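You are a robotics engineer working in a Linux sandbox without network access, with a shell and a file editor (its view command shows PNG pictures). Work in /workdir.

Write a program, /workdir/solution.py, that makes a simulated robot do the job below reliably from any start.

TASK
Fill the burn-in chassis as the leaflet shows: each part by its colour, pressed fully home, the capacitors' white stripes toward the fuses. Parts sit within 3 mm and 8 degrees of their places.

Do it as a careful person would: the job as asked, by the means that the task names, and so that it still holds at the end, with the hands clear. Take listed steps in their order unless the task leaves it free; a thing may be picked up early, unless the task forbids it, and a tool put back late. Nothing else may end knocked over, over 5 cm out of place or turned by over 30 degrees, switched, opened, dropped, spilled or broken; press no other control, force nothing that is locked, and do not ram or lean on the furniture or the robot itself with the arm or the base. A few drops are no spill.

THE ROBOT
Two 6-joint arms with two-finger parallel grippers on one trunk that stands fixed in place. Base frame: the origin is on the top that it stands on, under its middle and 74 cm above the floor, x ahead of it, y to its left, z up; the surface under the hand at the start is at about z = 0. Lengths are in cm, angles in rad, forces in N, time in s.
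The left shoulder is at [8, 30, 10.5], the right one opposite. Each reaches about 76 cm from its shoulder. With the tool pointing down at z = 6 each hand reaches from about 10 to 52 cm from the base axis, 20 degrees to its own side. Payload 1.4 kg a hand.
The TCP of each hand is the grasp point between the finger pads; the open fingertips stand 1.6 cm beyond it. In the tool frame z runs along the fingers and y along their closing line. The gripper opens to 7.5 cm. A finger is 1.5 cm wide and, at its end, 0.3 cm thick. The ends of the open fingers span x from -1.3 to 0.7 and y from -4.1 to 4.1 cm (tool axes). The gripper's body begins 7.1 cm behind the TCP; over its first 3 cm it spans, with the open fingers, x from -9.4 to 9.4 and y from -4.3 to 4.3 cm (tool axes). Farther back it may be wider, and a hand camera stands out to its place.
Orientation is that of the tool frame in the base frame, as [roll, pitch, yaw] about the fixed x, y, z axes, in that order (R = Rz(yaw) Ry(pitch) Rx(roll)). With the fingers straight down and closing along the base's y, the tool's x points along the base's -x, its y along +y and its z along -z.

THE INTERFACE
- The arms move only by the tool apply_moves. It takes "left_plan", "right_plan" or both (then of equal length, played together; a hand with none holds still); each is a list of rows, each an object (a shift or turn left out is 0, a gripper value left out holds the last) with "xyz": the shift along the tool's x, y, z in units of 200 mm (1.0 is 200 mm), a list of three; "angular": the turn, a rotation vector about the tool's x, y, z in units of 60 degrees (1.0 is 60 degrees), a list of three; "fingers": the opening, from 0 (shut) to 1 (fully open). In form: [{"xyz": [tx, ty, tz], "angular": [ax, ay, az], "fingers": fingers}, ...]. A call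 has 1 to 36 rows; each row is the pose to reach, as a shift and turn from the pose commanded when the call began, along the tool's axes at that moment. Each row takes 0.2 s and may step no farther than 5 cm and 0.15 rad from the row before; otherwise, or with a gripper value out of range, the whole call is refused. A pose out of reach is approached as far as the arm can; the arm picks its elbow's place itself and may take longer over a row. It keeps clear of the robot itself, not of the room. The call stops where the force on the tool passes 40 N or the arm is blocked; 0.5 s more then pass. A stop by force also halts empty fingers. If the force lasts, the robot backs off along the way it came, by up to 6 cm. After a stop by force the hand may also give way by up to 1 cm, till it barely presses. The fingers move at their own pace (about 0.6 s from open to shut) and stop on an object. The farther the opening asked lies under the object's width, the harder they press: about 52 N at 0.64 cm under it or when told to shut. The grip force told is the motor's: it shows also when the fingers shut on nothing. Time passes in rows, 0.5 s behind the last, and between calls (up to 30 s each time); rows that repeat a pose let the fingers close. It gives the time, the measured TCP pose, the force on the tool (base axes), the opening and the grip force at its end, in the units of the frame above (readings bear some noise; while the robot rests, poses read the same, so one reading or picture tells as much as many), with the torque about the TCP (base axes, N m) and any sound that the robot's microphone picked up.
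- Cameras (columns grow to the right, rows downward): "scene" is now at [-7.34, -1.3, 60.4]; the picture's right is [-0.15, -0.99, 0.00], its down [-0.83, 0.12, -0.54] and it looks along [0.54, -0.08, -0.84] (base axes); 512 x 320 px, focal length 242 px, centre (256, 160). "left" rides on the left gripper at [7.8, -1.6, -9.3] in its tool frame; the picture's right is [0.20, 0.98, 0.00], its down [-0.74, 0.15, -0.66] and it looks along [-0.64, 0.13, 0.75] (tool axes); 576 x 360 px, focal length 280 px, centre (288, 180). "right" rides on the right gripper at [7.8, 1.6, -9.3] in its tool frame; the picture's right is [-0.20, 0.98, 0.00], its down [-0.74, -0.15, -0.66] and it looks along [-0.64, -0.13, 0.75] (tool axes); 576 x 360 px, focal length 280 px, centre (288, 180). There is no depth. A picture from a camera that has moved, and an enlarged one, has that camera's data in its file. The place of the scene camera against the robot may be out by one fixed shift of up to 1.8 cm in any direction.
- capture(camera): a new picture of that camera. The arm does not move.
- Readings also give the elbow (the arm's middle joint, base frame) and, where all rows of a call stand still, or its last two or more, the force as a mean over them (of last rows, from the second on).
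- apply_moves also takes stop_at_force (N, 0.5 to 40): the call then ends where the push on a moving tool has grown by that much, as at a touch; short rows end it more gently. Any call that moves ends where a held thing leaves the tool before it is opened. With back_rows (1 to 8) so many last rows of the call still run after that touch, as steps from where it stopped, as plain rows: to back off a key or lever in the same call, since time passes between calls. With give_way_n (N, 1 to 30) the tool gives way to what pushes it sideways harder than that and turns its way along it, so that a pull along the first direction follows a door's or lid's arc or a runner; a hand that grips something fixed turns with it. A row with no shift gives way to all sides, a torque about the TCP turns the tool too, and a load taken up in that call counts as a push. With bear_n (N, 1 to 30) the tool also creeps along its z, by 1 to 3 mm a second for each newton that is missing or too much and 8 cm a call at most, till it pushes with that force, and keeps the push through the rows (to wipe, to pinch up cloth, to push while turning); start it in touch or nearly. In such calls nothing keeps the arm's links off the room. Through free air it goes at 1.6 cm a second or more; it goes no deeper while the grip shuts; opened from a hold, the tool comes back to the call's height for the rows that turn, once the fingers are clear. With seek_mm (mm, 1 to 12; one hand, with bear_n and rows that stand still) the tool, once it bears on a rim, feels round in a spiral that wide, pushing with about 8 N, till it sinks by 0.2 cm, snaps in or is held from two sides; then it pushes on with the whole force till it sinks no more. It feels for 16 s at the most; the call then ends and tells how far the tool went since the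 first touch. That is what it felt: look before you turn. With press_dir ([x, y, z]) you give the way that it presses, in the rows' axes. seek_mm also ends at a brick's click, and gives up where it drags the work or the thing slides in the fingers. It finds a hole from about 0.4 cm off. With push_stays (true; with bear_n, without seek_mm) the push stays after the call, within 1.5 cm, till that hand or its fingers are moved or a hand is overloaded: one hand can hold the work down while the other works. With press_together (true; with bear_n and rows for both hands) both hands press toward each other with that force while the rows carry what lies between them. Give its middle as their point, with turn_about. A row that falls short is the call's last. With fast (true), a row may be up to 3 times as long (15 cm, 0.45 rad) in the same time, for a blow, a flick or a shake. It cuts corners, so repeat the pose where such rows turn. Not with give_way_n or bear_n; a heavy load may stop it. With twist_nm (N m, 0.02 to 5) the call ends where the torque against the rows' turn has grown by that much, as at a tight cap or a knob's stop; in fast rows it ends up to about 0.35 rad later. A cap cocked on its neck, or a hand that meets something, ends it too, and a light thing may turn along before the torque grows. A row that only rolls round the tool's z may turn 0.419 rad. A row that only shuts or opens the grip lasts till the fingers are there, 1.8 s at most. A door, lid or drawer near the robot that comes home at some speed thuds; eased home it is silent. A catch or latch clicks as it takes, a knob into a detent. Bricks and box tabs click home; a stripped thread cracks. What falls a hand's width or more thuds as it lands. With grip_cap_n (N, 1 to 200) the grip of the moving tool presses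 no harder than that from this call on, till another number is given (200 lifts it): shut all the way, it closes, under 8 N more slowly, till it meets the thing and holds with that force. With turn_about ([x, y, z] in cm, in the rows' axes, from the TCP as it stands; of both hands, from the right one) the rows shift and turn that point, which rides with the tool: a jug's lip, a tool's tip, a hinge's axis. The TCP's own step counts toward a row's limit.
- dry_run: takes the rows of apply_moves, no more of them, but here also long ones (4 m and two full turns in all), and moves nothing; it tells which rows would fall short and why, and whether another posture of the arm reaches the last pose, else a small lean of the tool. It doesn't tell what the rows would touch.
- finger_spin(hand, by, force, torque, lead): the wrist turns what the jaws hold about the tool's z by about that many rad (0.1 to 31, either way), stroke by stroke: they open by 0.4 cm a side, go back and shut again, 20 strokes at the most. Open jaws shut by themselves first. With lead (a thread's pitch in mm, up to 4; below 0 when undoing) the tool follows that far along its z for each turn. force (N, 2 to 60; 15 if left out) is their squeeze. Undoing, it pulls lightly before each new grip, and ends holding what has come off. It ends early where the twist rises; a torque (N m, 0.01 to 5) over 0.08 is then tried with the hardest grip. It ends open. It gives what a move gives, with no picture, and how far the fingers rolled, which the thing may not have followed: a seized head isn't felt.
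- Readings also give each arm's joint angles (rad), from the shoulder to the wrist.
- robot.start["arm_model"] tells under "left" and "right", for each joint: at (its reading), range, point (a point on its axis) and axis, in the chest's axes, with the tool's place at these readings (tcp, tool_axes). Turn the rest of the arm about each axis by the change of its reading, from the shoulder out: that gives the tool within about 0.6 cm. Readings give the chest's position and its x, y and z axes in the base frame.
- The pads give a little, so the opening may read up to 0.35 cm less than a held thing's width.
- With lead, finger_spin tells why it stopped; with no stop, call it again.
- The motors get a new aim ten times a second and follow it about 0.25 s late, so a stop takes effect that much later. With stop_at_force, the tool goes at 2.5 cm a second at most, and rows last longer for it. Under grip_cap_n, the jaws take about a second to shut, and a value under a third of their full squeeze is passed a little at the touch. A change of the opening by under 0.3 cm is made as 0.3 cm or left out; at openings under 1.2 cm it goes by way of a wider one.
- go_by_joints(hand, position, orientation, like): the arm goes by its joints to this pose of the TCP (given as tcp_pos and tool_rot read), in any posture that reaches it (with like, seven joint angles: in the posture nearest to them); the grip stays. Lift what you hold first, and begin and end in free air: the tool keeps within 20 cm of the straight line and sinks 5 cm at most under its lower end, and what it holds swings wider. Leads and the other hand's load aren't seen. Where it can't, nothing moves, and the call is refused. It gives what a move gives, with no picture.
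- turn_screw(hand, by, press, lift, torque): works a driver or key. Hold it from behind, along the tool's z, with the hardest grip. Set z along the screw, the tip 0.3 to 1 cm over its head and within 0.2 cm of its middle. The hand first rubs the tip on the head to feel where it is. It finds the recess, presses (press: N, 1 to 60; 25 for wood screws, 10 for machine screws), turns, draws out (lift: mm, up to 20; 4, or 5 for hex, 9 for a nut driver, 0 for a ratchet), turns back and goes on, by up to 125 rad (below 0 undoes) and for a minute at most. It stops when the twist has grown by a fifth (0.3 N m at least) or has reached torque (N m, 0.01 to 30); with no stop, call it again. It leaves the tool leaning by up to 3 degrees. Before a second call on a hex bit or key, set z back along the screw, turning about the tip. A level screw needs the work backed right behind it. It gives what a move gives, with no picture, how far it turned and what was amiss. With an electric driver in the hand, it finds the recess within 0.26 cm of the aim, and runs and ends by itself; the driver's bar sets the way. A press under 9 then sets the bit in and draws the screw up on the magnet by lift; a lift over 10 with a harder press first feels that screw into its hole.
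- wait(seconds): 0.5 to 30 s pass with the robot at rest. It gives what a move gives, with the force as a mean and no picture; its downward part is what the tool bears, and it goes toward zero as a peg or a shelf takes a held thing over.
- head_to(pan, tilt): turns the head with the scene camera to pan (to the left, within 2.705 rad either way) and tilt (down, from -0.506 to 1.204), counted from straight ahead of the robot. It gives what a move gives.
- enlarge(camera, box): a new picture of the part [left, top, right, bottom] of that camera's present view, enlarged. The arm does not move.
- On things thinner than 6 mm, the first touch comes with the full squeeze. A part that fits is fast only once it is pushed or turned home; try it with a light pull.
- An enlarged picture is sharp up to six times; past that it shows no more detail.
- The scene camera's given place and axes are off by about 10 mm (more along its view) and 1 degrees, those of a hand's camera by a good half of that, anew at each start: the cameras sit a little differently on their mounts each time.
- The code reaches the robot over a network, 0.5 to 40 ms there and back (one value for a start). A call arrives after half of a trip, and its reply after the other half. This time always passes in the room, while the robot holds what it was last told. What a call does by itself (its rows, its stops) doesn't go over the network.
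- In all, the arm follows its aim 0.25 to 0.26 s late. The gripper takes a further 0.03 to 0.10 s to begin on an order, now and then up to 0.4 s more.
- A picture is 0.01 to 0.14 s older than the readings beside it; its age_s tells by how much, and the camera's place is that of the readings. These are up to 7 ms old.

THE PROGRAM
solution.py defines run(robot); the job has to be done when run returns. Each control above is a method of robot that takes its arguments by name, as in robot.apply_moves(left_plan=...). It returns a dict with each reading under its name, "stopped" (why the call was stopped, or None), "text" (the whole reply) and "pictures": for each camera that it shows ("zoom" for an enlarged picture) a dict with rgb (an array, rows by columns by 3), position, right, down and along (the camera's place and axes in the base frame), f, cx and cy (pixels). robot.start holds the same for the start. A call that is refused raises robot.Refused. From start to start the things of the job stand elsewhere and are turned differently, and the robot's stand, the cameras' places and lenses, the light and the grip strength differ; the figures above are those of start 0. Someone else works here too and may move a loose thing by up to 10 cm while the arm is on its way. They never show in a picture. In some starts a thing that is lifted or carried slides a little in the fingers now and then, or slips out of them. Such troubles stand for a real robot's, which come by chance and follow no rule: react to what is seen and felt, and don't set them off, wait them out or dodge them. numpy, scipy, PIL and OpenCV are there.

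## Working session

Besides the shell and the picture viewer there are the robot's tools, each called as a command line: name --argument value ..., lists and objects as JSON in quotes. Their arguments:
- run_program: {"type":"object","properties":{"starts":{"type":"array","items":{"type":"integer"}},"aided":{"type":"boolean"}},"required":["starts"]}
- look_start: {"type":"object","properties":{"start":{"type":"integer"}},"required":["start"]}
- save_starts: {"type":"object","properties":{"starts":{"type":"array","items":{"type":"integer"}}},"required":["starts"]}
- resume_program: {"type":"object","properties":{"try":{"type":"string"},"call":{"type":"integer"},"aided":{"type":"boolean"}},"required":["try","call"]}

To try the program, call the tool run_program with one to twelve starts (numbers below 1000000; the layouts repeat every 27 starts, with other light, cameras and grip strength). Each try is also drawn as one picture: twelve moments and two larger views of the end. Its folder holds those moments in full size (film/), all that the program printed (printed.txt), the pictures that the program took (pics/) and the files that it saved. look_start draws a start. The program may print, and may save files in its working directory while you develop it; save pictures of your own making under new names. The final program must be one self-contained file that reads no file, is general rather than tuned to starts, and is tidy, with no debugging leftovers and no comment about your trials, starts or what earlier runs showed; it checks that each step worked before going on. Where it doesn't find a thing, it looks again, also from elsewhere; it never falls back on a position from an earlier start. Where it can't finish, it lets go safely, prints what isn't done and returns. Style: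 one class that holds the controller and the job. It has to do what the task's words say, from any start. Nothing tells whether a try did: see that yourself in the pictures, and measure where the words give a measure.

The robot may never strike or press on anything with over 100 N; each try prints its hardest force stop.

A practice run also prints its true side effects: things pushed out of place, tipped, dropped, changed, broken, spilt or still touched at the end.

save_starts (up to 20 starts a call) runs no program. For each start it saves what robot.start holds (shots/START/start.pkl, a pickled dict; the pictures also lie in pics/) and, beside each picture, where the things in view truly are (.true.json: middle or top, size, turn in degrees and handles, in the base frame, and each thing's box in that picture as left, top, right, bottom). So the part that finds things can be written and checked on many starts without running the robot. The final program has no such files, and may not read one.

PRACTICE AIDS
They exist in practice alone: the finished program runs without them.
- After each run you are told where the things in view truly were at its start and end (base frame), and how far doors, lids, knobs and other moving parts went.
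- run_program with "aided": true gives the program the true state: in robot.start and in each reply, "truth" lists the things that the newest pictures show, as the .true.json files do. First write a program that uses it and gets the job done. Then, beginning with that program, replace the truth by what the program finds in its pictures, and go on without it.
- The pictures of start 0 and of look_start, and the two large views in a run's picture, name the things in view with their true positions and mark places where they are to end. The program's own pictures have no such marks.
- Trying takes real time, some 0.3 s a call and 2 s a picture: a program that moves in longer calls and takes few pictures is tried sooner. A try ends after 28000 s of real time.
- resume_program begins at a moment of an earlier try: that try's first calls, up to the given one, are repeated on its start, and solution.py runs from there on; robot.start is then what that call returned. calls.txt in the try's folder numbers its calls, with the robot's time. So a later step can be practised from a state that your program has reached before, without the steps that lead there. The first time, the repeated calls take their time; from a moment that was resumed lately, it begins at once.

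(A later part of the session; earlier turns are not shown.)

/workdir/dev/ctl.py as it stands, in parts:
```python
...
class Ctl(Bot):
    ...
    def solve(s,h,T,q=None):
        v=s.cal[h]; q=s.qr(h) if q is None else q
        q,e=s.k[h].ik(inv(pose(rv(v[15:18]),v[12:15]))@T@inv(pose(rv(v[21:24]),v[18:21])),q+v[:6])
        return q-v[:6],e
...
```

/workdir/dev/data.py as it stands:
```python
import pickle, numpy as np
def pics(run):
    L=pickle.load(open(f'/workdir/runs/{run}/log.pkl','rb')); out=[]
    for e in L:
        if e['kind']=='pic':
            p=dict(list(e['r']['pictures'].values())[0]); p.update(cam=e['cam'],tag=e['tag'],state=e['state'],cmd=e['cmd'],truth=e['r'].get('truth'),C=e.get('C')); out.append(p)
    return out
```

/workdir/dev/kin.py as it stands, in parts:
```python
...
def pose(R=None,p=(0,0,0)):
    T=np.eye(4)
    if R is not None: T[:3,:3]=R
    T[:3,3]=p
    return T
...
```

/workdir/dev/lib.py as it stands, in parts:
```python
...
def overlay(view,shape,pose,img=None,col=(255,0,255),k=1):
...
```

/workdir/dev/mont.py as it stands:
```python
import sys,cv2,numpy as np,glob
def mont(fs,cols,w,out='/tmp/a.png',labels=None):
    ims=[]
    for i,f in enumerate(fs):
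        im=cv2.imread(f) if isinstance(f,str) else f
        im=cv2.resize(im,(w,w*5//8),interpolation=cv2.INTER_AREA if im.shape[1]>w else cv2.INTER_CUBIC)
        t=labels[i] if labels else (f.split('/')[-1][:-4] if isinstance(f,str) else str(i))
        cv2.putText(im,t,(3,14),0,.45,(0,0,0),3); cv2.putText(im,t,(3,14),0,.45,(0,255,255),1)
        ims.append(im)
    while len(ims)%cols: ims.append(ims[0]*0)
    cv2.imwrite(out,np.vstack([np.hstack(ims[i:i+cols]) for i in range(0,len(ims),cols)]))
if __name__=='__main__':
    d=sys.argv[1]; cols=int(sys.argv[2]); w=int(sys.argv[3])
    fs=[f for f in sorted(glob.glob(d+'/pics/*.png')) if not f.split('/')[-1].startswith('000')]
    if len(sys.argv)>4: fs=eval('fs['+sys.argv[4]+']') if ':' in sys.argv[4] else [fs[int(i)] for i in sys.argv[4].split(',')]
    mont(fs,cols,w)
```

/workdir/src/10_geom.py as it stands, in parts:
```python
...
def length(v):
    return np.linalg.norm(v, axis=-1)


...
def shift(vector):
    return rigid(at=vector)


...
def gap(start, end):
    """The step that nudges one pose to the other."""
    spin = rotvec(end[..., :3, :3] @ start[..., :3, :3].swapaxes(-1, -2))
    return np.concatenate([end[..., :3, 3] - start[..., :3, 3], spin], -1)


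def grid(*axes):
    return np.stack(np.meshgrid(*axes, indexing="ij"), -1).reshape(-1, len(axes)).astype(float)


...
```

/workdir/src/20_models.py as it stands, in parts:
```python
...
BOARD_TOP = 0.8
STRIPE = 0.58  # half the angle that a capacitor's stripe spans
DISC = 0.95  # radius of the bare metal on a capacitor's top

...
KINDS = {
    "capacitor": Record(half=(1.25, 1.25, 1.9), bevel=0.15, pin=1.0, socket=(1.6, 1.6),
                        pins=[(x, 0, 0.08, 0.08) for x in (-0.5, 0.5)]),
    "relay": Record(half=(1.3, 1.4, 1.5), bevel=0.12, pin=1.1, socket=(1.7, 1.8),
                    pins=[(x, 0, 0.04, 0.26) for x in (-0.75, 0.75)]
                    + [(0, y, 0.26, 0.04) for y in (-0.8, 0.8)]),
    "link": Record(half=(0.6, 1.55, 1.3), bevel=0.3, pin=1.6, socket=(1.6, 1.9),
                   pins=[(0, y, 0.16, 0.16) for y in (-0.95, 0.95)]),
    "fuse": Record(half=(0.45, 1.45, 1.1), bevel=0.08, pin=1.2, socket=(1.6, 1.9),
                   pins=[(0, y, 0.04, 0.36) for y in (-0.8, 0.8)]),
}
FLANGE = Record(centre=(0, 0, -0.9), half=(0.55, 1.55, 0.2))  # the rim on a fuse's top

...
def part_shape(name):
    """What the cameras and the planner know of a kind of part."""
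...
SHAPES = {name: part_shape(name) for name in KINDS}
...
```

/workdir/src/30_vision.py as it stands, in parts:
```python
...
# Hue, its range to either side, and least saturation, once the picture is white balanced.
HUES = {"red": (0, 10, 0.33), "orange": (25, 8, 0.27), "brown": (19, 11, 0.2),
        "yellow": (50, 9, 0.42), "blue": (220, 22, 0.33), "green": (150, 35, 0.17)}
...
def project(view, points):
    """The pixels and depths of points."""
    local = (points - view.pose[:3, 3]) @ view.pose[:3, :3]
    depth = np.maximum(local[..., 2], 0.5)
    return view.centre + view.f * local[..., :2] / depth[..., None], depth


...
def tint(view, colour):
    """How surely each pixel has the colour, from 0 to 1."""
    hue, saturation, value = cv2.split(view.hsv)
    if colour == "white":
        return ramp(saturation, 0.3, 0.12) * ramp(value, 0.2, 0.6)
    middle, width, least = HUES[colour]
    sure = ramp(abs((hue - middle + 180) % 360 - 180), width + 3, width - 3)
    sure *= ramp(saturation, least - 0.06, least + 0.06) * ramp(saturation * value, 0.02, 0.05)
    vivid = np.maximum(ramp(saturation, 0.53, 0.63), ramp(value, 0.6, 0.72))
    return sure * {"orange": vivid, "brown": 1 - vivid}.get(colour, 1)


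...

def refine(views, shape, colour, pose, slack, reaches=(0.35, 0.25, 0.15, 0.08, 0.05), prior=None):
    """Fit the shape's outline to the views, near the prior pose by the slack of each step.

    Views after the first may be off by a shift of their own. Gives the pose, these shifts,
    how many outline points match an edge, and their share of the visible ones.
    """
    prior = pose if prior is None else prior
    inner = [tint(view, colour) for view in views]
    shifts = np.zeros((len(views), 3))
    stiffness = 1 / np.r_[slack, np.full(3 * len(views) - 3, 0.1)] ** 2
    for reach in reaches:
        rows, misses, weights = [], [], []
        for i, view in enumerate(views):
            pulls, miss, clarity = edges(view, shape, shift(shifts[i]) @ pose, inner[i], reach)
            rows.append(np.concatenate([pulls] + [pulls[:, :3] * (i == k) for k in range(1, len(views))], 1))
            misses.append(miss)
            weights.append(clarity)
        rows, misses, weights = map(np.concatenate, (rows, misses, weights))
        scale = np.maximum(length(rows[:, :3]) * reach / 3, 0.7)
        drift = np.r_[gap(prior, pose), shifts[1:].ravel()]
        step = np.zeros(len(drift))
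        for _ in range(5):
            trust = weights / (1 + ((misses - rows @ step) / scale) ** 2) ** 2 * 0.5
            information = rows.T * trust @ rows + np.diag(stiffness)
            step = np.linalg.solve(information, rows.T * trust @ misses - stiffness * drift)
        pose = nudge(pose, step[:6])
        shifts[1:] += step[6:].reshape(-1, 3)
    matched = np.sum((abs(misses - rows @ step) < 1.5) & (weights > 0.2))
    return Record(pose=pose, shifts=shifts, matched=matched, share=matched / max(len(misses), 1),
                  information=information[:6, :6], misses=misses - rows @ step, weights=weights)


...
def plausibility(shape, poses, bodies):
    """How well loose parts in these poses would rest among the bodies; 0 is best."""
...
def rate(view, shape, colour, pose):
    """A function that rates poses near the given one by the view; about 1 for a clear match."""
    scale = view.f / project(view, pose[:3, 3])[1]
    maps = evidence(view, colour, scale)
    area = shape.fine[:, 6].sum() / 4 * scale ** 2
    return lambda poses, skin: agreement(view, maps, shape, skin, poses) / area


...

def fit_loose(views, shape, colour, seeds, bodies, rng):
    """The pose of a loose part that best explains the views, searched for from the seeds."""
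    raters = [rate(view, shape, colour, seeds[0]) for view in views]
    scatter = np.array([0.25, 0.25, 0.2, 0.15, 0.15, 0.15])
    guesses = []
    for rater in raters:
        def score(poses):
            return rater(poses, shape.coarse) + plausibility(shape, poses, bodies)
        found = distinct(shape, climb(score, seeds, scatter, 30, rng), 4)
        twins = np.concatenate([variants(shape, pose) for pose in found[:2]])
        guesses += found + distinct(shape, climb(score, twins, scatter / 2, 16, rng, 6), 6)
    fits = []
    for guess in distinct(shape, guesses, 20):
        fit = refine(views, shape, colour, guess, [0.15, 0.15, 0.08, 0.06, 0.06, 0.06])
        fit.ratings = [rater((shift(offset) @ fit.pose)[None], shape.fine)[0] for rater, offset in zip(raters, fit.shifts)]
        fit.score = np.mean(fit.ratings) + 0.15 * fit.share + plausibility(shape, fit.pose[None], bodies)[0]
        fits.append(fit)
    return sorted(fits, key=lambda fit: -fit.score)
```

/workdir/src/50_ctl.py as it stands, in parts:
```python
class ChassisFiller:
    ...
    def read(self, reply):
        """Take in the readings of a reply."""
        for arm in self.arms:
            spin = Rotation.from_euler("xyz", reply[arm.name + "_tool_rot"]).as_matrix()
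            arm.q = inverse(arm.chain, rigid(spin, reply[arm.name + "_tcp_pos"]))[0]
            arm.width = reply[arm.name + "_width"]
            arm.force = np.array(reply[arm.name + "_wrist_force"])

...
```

View /tmp/a.png

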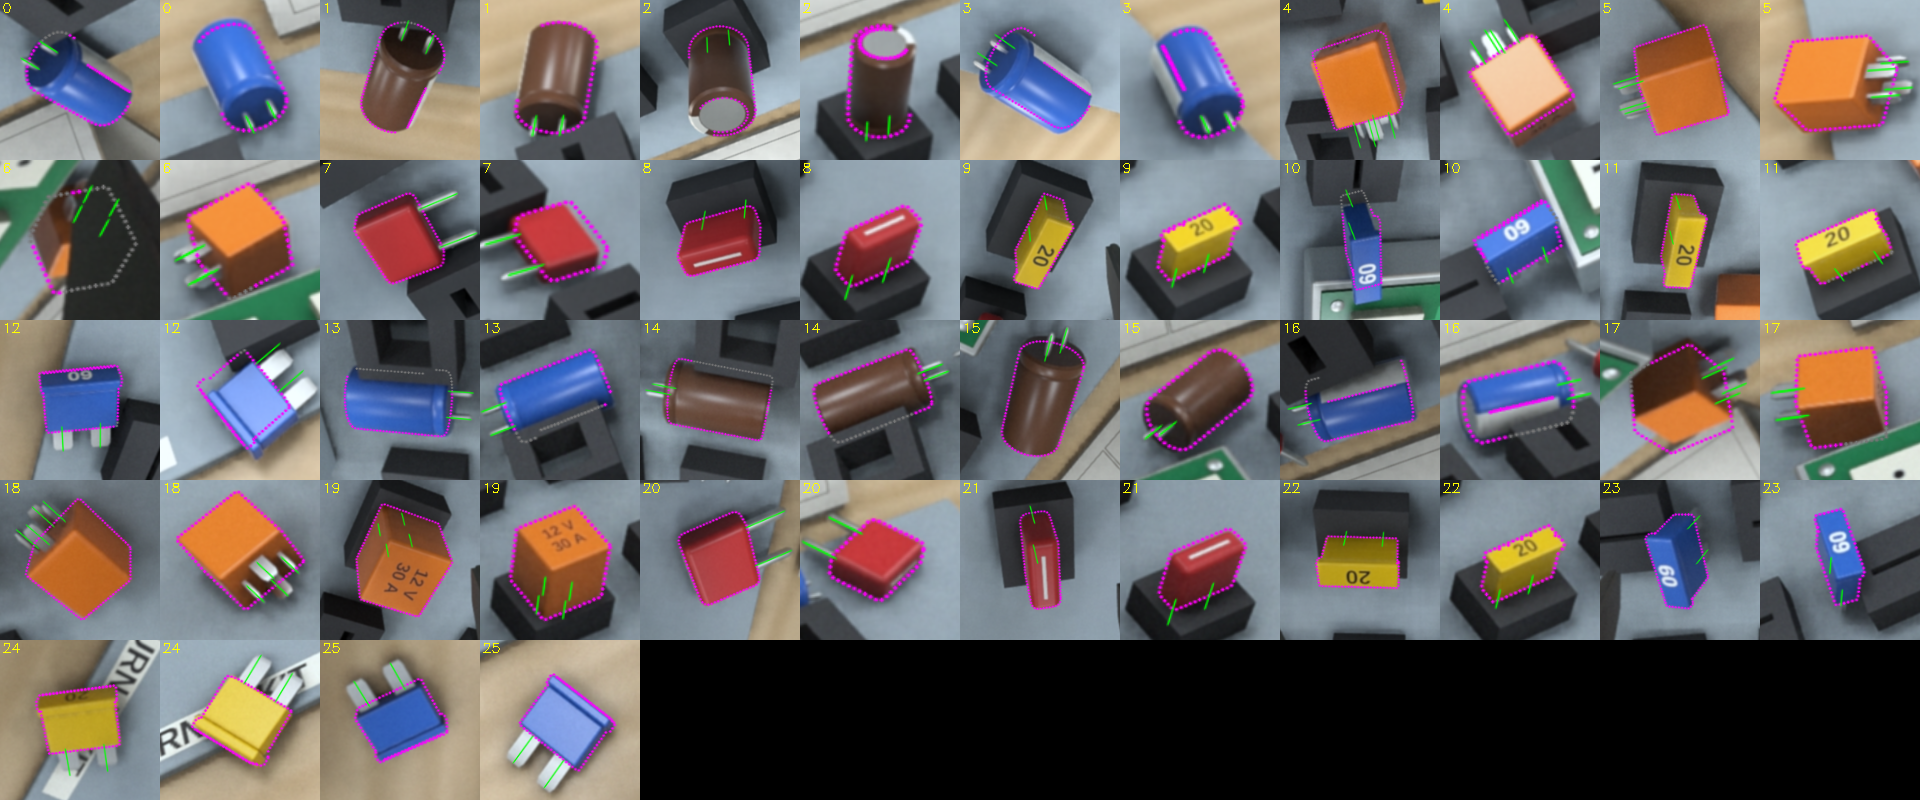

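```bash
cd /workdir && python3 - <<'EOF'
s=open('src/30_vision.py').read()
s=s.replace("reaches=(0.35, 0.25, 0.15, 0.08, 0.05), prior=None):","reaches=(0.35, 0.25, 0.15, 0.08, 0.05), prior=None, shifts=None):")
s=s.replace("    shifts = np.zeros((len(views), 3))\n","    shifts = np.zeros((len(views), 3)) if shifts is None else shifts\n")
s=s.replace('''        fit = refine(views, shape, colour, guess, [0.15, 0.15, 0.08, 0.06, 0.06, 0.06])
''','''        shifts = np.array([best_shift(view, rater, shape, guess) for view, rater in zip(views, raters)])
        fit = refine(views, shape, colour, shift(shifts[0]) @ guess, [0.15, 0.15, 0.08, 0.06, 0.06, 0.06],
                     shifts=shifts - shifts[0])
''')
s=s.replace('''def fit_loose(''','''def best_shift(view, rater, shape, pose):
    """The shift across the line of sight that best lays the pose on the view."""
    steps = grid(*[np.linspace(-0.8, 0.8, 9)] * 2) @ view.pose[:3, :2].T
    return steps[np.argmax(rater(shift(steps) @ pose, shape.coarse) - 0.08 * length(steps))]


def fit_loose(''')
s=s.replace('''+ plausibility(shape, fit.pose[None], bodies)[0]
''','''+ plausibility(shape, fit.pose[None], bodies)[0]
        fit.score -= 0.1 * length(fit.shifts).max()
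''')
open('src/30_vision.py','w').write(s)
EOF
python3 dev/t4.py | sed -n '5p;7,8p;11p;13p'; cat > dev/t5.py <<'EOF'
exec(open('/workdir/dev/lib.py').read())
CASES=pickle.load(open('/tmp/cases2.pkl','rb'))
PAR={'capacitor':dict(hz=1.9,bev=.15,stripe=.58,disc=.95),'relay':dict(hz=1.5,bev=.12,hx=1.3),'link':dict(hz=1.3,bev=.3,hx=.6),'fuse':dict(hz=1.1,bev=.08,hx=.45,hy=1.45,fh=.2,fx=.55)}
def cost(name,P,show=False):
    global STRIPE,DISC
    k=KINDS[name]; k.half=(P.get('hx',k.half[0]),P.get('hy',k.half[1]),P['hz']); k.bevel=P['bev']; STRIPE=P.get('stripe',STRIPE); DISC=P.get('disc',DISC)
    if name=='fuse': FLANGE.half=(P['fx'],1.55,P['fh']); FLANGE.centre=(0,0,P['fh']-P['hz'])
    S=part_shape(name); m=[];w=[];dz=[]
    for n,c in enumerate(CASES):
        if c.name!=name or n in(4,6,10): continue
        for v,o in zip(c.views,c.fit.shifts):
            r=refine([v],S,c.col,shift(o)@c.fit.pose,[1,1,1,.1,.1,.1],(.2,.15,.15,.15)); m.append(r.misses); w.append(r.weights)
            X=r.pose; dz.append((length(X[:3,3]+X[:3,2]*k.pin/2-v.pose[:3,3])/length(c.c-v.pose[:3,3])-1)*100)
    m=np.concatenate(m); w=np.concatenate(w)
    if show: print('   depth % err',np.round(dz,1),np.median(abs(m[w>.5])))
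    return np.sum(w*np.log(1+(m/.5)**2))/w.sum()
for name,par in PAR.items():
    for d in(.06,.04,.02,.02):
        for k in par:
            c=[cost(name,par|{k:max(par[k]+s*d,.001)}) for s in(-1,0,1)]; cur=c[0]+c[2]-2*c[1]
            par[k]+=d*(np.clip((c[0]-c[2])/2/cur,-1.5,1.5) if cur>0 else np.sign(c[0]-c[2])); par[k]=max(par[k],.001)
    print(name,{k:round(float(v),3) for k,v in par.items()},cost(name,par,True))
EOF
python3 dev/t5.py
```

```text
4 ora rela 104 12.0 | [-0.04  0.06  0.47] tilt 125 pin   13 sc 0.85 sh 0.82 | [0.11 0.   0.57] tilt 122 pin   12 sc 0.69 sh 0.48 mg 0.14 t 0.2 0.4
6 ora rela 90 101.0 | [-0.07 -0.18  0.25] tilt  82 pin   82 sc 0.82 sh 0.29 | [ 0.67 -0.04  0.16] tilt  85 pin   94 sc 0.32 sh 0.23 mg 0.06 t 0.2 0.4
7 red link 90 85.0 | [-1.76  0.13  1.2 ] tilt  45 pin -139 sc 0.75 sh 0.68 | [ 0.11 -0.3   0.  ] tilt  91 pin   85 sc 0.87 sh 0.73 mg 0.19 t 0.1 0.3
10 blu fuse 1 -172.0 | [-0.82  0.04  1.04] tilt   5 pin   44 sc 0.90 sh 0.72 | [ 0.62 -0.08 -0.56] tilt   0 pin   13 sc 0.66 sh 0.94 mg 0.20 t 0.1 0.4
12 blu fuse 87 -73.0 | [-0.19 -0.   -0.09] tilt  95 pin  -73 sc 1.76 sh 0.78 | [ 0.37  0.41 -0.16] tilt  89 pin  -74 sc 1.10 sh 0.61 mg 0.51 t 0.1 0.4
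   depth % err [ 0.6 -0.3  2.2  0.2  1.5  0.1  0.1 -0.  -0.2 -0.   1.   0.3  2.4  0.8  2.8  0. ] 0.11496886468128781
capacitor {'hz': 1.986, 'bev': 0.148, 'stripe': 0.481, 'disc': 0.87} 0.29087769179783135
   depth % err [ 0.7 -0.7  0.2 -0.2 -1.2 -0.4  0.  -0.2] 0.14533847209437167
relay {'hz': 1.49, 'bev': 0.175, 'hx': 1.299} 0.2638133235935877
   depth % err [-0.7  0.1 -0.4 -0.3 -0.2  0.3 -0.7 -0.3] 0.10931416086862741
link {'hz': 1.28, 'bev': 0.335, 'hx': 0.593} 0.23759016638083585
   depth % err [ 0.7 -0.2  0.6 -0.1  2.2  0.5  0.3  0.1  0.7  0.5  1.6  0.3  2.1  0. ] 0.1565546180502586
fuse {'hz': 1.134, 'bev': 0.095, 'hx': 0.444, 'hy': 1.462, 'fh': 0.186, 'fx': 0.53} 0.3950061062446819
```

```bash
cd /workdir && python3 - <<'EOF'
s=open('src/20_models.py').read()
s=s.replace('STRIPE = 0.58','STRIPE = 0.48').replace('DISC = 0.95','DISC = 0.87').replace('half=(1.25, 1.25, 1.9), bevel=0.15, pin=1.0','half=(1.24, 1.24, 1.97), bevel=0.15, pin=0.86')
s=s.replace('half=(1.3, 1.4, 1.5), bevel=0.12','half=(1.3, 1.4, 1.5), bevel=0.17').replace('half=(0.6, 1.55, 1.3), bevel=0.3','half=(0.6, 1.55, 1.29), bevel=0.33')
s=s.replace('half=(0.45, 1.45, 1.1), bevel=0.08, pin=1.2','half=(0.44, 1.45, 1.12), bevel=0.1, pin=1.16').replace('centre=(0, 0, -0.9), half=(0.55, 1.55, 0.2)','centre=(0, 0, -0.93), half=(0.53, 1.54, 0.19)')
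open('src/20_models.py','w').write(s)
EOF
python3 dev/t4.py | sed -n '5p;13p'; python3 - <<'EOF'
exec(open('/workdir/dev/lib.py').read())
CASES=pickle.load(open('/tmp/cases2.pkl','rb')); ims=[]
for n,i in((3,0),(14,0),(2,0),(4,0),(4,1),(12,0),(12,1),(24,0)):
    k=CASES[n]; w=k.views[i]; X=shift(k.fit.shifts[i])@k.fit.pose; im=overlay(w,SHAPES[k.name],X,k=3); u,z=project(w,X[:3,3]); u=u*3; r=3*3*w.f/z
    ims.append(cv2.warpAffine(im,np.array([[r/200,0,u[0]-r],[0,r/200,u[1]-r]]),(400,400),flags=cv2.WARP_INVERSE_MAP|cv2.INTER_LINEAR))
cv2.imwrite('/tmp/a.png',np.vstack([np.hstack(ims[i:i+4]) for i in(0,4)]))
EOF
```

```text
4 ora rela 104 12.0 | [-0.19  0.07  0.69] tilt 125 pin   13 sc 0.83 sh 0.72 | [0.04 0.02 0.64] tilt 121 pin   12 sc 0.69 sh 0.50 mg 0.14 t 0.2 0.4
12 blu fuse 87 -73.0 | [-0.21  0.02 -0.08] tilt  93 pin  -74 sc 1.78 sh 0.79 | [ 0.39  0.46 -0.1 ] tilt  90 pin  -72 sc 1.09 sh 0.65 mg 0.35 t 0.1 0.3
```

View /tmp/a.png

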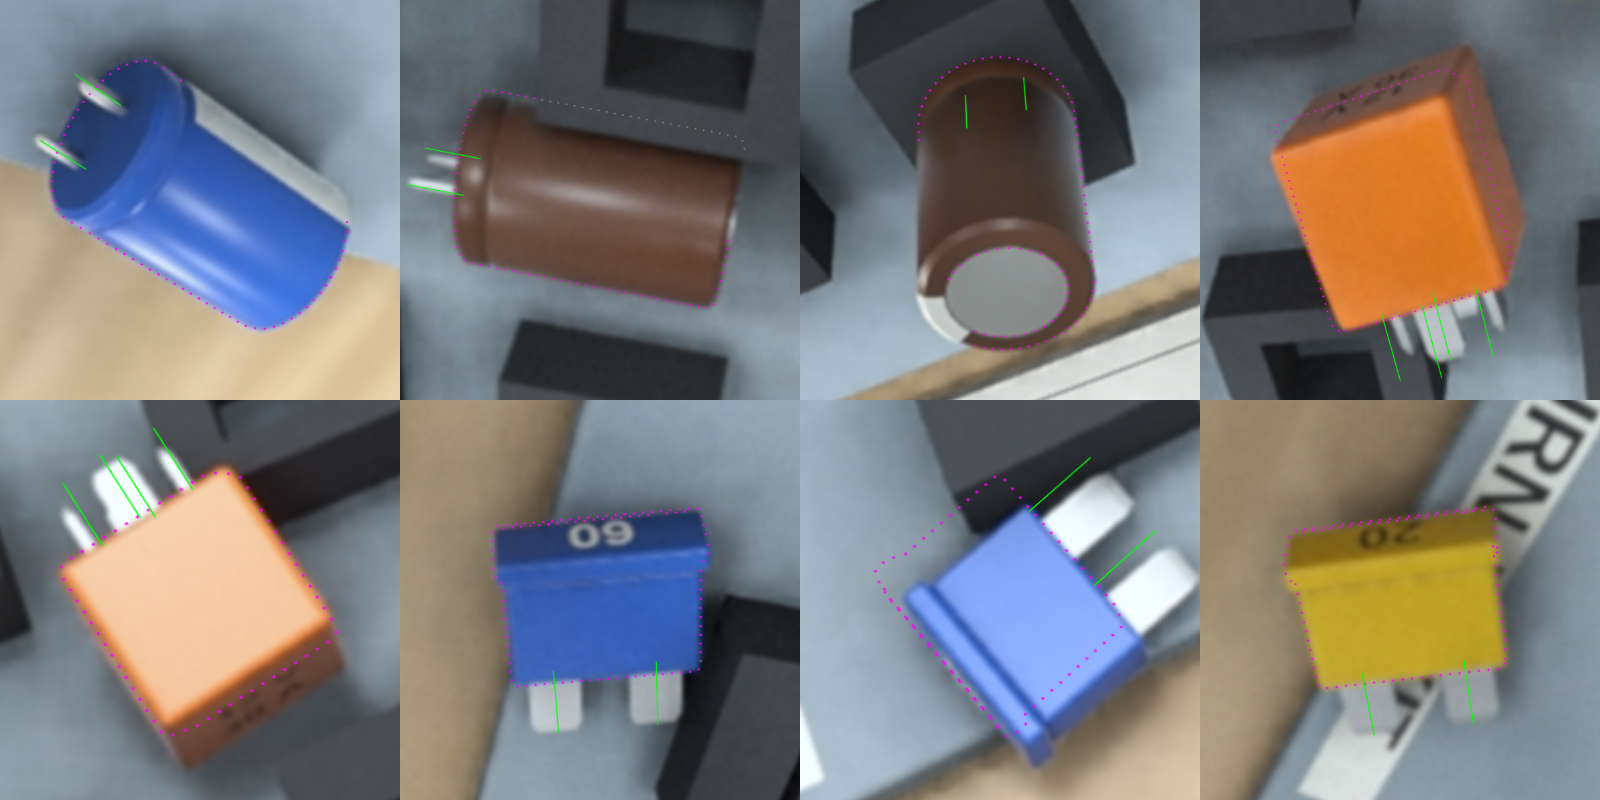

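```bash
cd /workdir && python3 - <<'EOF'
s=open('src/30_vision.py').read()
s=s.replace('''    return sure * {"orange": vivid, "brown": 1 - vivid}.get(colour, 1)''','''    return sure * {"orange": 0.75 + 0.25 * vivid, "brown": 1 - vivid}.get(colour, 1)''').replace('"orange": (25, 8, 0.27)','"orange": (23, 10, 0.27)')
open('src/30_vision.py','w').write(s)
EOF
python3 - <<'EOF'
exec(open('/workdir/dev/lib.py').read())
CASES=pickle.load(open('/tmp/cases2.pkl','rb')); k=CASES[12]; S=SHAPES['fuse']; X=k.fit.pose; print(k.fit.shifts,k.fit.ratings)
v=k.views[1]; R=rate(v,S,k.col,X); o=best_shift(v,R,S,X); print(o,R((shift(o)@X)[None],S.fine))
for n in range(1,6):
    f=refine(k.views,S,k.col,X,[.15,.15,.08,.06,.06,.06],(.35,.25,.15,.08,.05)[:n],shifts=np.array([o*0,o])); print(f.shifts[1],gap(X,f.pose),f.share)
EOF
```

```text
[[ 0.    0.    0.  ]
 [ 0.06 -0.18  0.01]] [np.float64(1.3244008121159243), np.float64(0.6974260078869032)]
[-0.42 -0.46 -0.13] [1.58]
[-0.44 -0.27 -0.23] [ 0.06 -0.12 -0.22 -0.01  0.03 -0.02] 0.8409090909090909
[-0.46 -0.28 -0.22] [ 0.05 -0.09 -0.18  0.02  0.03 -0.01] 0.904
[-0.45 -0.28 -0.21] [ 0.05 -0.09 -0.18  0.01  0.03 -0.01] 0.9224806201550387
[-0.42 -0.28 -0.2 ] [ 0.04 -0.08 -0.17  0.    0.04 -0.01] 0.9069767441860465
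[ 0.05 -0.15  0.01] [ 0.03 -0.03 -0.09  0.01  0.01 -0.  ] 0.6541353383458647
```

```bash
cd /workdir && python3 - <<'EOF'
s=open('src/30_vision.py').read()
s=s.replace('''            trust = weights / (1 + ((misses - rows @ step) / scale) ** 2) ** 2 * 0.5
            information = rows.T * trust @ rows + np.diag(stiffness)
            step = np.linalg.solve(information, rows.T * trust @ misses - stiffness * drift)''','''            trust = weights / (1 + ((misses - rows @ step) / scale) ** 2) ** 1.5 * 0.5
            belief = stiffness / (1 + stiffness * (drift + step) ** 2 / 9)
            information = rows.T * trust @ rows + np.diag(belief)
            step = np.linalg.solve(information, rows.T * trust @ misses - belief * drift)''').replace("reach / 3, 0.7)","reach / 3, 0.9)")
open('src/30_vision.py','w').write(s)
EOF
python3 dev/t4.py | cut -d'|' -f1,3 | cut -c1-95
```

```text
0 blu capa 91 -180.0 | [ 0.12  0.09 -0.08] tilt  90 pin -177 sc 0.98 sh 0.84 mg 0.64 t 0.2 0.3
1 bro capa 90 -18.0 | [0.04 0.09 0.18] tilt  93 pin  160 sc 0.78 sh 0.86 mg 9.00 t 0.2 0.4
2 bro capa 0 90.0 | [ 0.15 -0.12 -0.01] tilt   1 pin  162 sc 0.67 sh 0.81 mg 9.00 t 0.2 0.3
3 blu capa 90 163.0 | [-0.06 -0.27  0.1 ] tilt  89 pin  163 sc 0.92 sh 0.92 mg 9.00 t 0.1 0.4
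4 ora rela 104 12.0 | [-0.02  0.09  0.35] tilt 109 pin   13 sc 0.84 sh 0.83 mg 0.12 t 0.2 0.4
5 ora rela 90 -112.0 | [ 0.23  0.11 -0.02] tilt  89 pin -112 sc 1.24 sh 0.94 mg 0.30 t 0.2 0.4
6 ora rela 90 101.0 | [0.31 0.04 0.13] tilt  89 pin  100 sc 0.65 sh 0.79 mg 0.12 t 0.2 0.4
7 red link 90 85.0 | [ 0.05 -0.25  0.11] tilt  91 pin   85 sc 0.98 sh 0.95 mg 0.27 t 0.1 0.3
8 red link 0 0.0 | [-0.02 -0.11  0.14] tilt   0 pin  -97 sc 0.73 sh 1.00 mg 0.07 t 0.1 0.3
9 yel fuse 0 0.0 | [-0.1  -0.09  0.15] tilt   1 pin -117 sc 0.93 sh 0.98 mg 0.11 t 0.1 0.3
10 blu fuse 1 -172.0 | [ 0.5   0.27 -0.14] tilt   1 pin   85 sc 0.73 sh 0.91 mg 0.10 t 0.1 0.3
11 yel fuse 0 0.0 | [ 0.33  0.21 -0.09] tilt   1 pin -108 sc 0.94 sh 0.97 mg 0.12 t 0.1 0.3
12 blu fuse 87 -73.0 | [ 0.41  0.39 -0.23] tilt  91 pin  -73 sc 1.53 sh 0.85 mg 0.73 t 0.1 0.3
13 blu capa 90 -90.0 | [-0.13 -0.72  0.02] tilt  91 pin  -91 sc 0.91 sh 0.97 mg 0.02 t 0.2 0.3
14 bro capa 90 -90.0 | [-0.29 -0.08 -0.03] tilt  89 pin  -90 sc 0.76 sh 0.82 mg 0.02 t 0.2 0.4
15 bro capa 90 110.0 | [0.2  0.04 0.01] tilt  88 pin  110 sc 0.69 sh 0.72 mg 0.04 t 0.2 0.4
16 blu capa 90 80.0 | [ 0.17 -0.27  0.15] tilt  94 pin -103 sc 0.65 sh 0.77 mg 0.14 t 0.2 0.4
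17 ora rela 90 72.0 | [ 0.01  0.43 -0.22] tilt  90 pin   72 sc 0.96 sh 0.94 mg 0.16 t 0.2 0.4
18 ora rela 90 -155.0 | [-0.43  0.37  0.  ] tilt  90 pin -155 sc 0.99 sh 0.86 mg 0.18 t 0.2 0.4
19 ora rela 0 0.0 | [ 0.06 -0.05  0.03] tilt   0 pin -110 sc 1.00 sh 0.99 mg 0.06 t 0.2 0.3
20 red link 90 23.0 | [ 0.22 -0.12  0.04] tilt  91 pin   23 sc 1.04 sh 1.00 mg 0.28 t 0.1 0.3
21 red link 0 0.0 | [ 0.18 -0.07  0.12] tilt   1 pin  125 sc 0.64 sh 0.99 mg 0.05 t 0.1 0.3
22 yel fuse 0 0.0 | [-0.01 -0.02  0.18] tilt   1 pin   10 sc 1.02 sh 0.98 mg 0.14 t 0.1 0.3
23 blu fuse 18 90.0 | [-0.31  0.12  0.06] tilt  18 pin   88 sc 0.70 sh 0.99 mg 0.07 t 0.1 0.3
24 yel fuse 87 -54.0 | [-0.25  0.09 -0.08] tilt  90 pin  -53 sc 1.52 sh 0.92 mg 0.44 t 0.1 0.3
25 blu fuse 87 118.0 | [-0.08  0.01 -0.2 ] tilt  85 pin  119 sc 1.61 sh 0.85 mg 0.72 t 0.1 0.4
```

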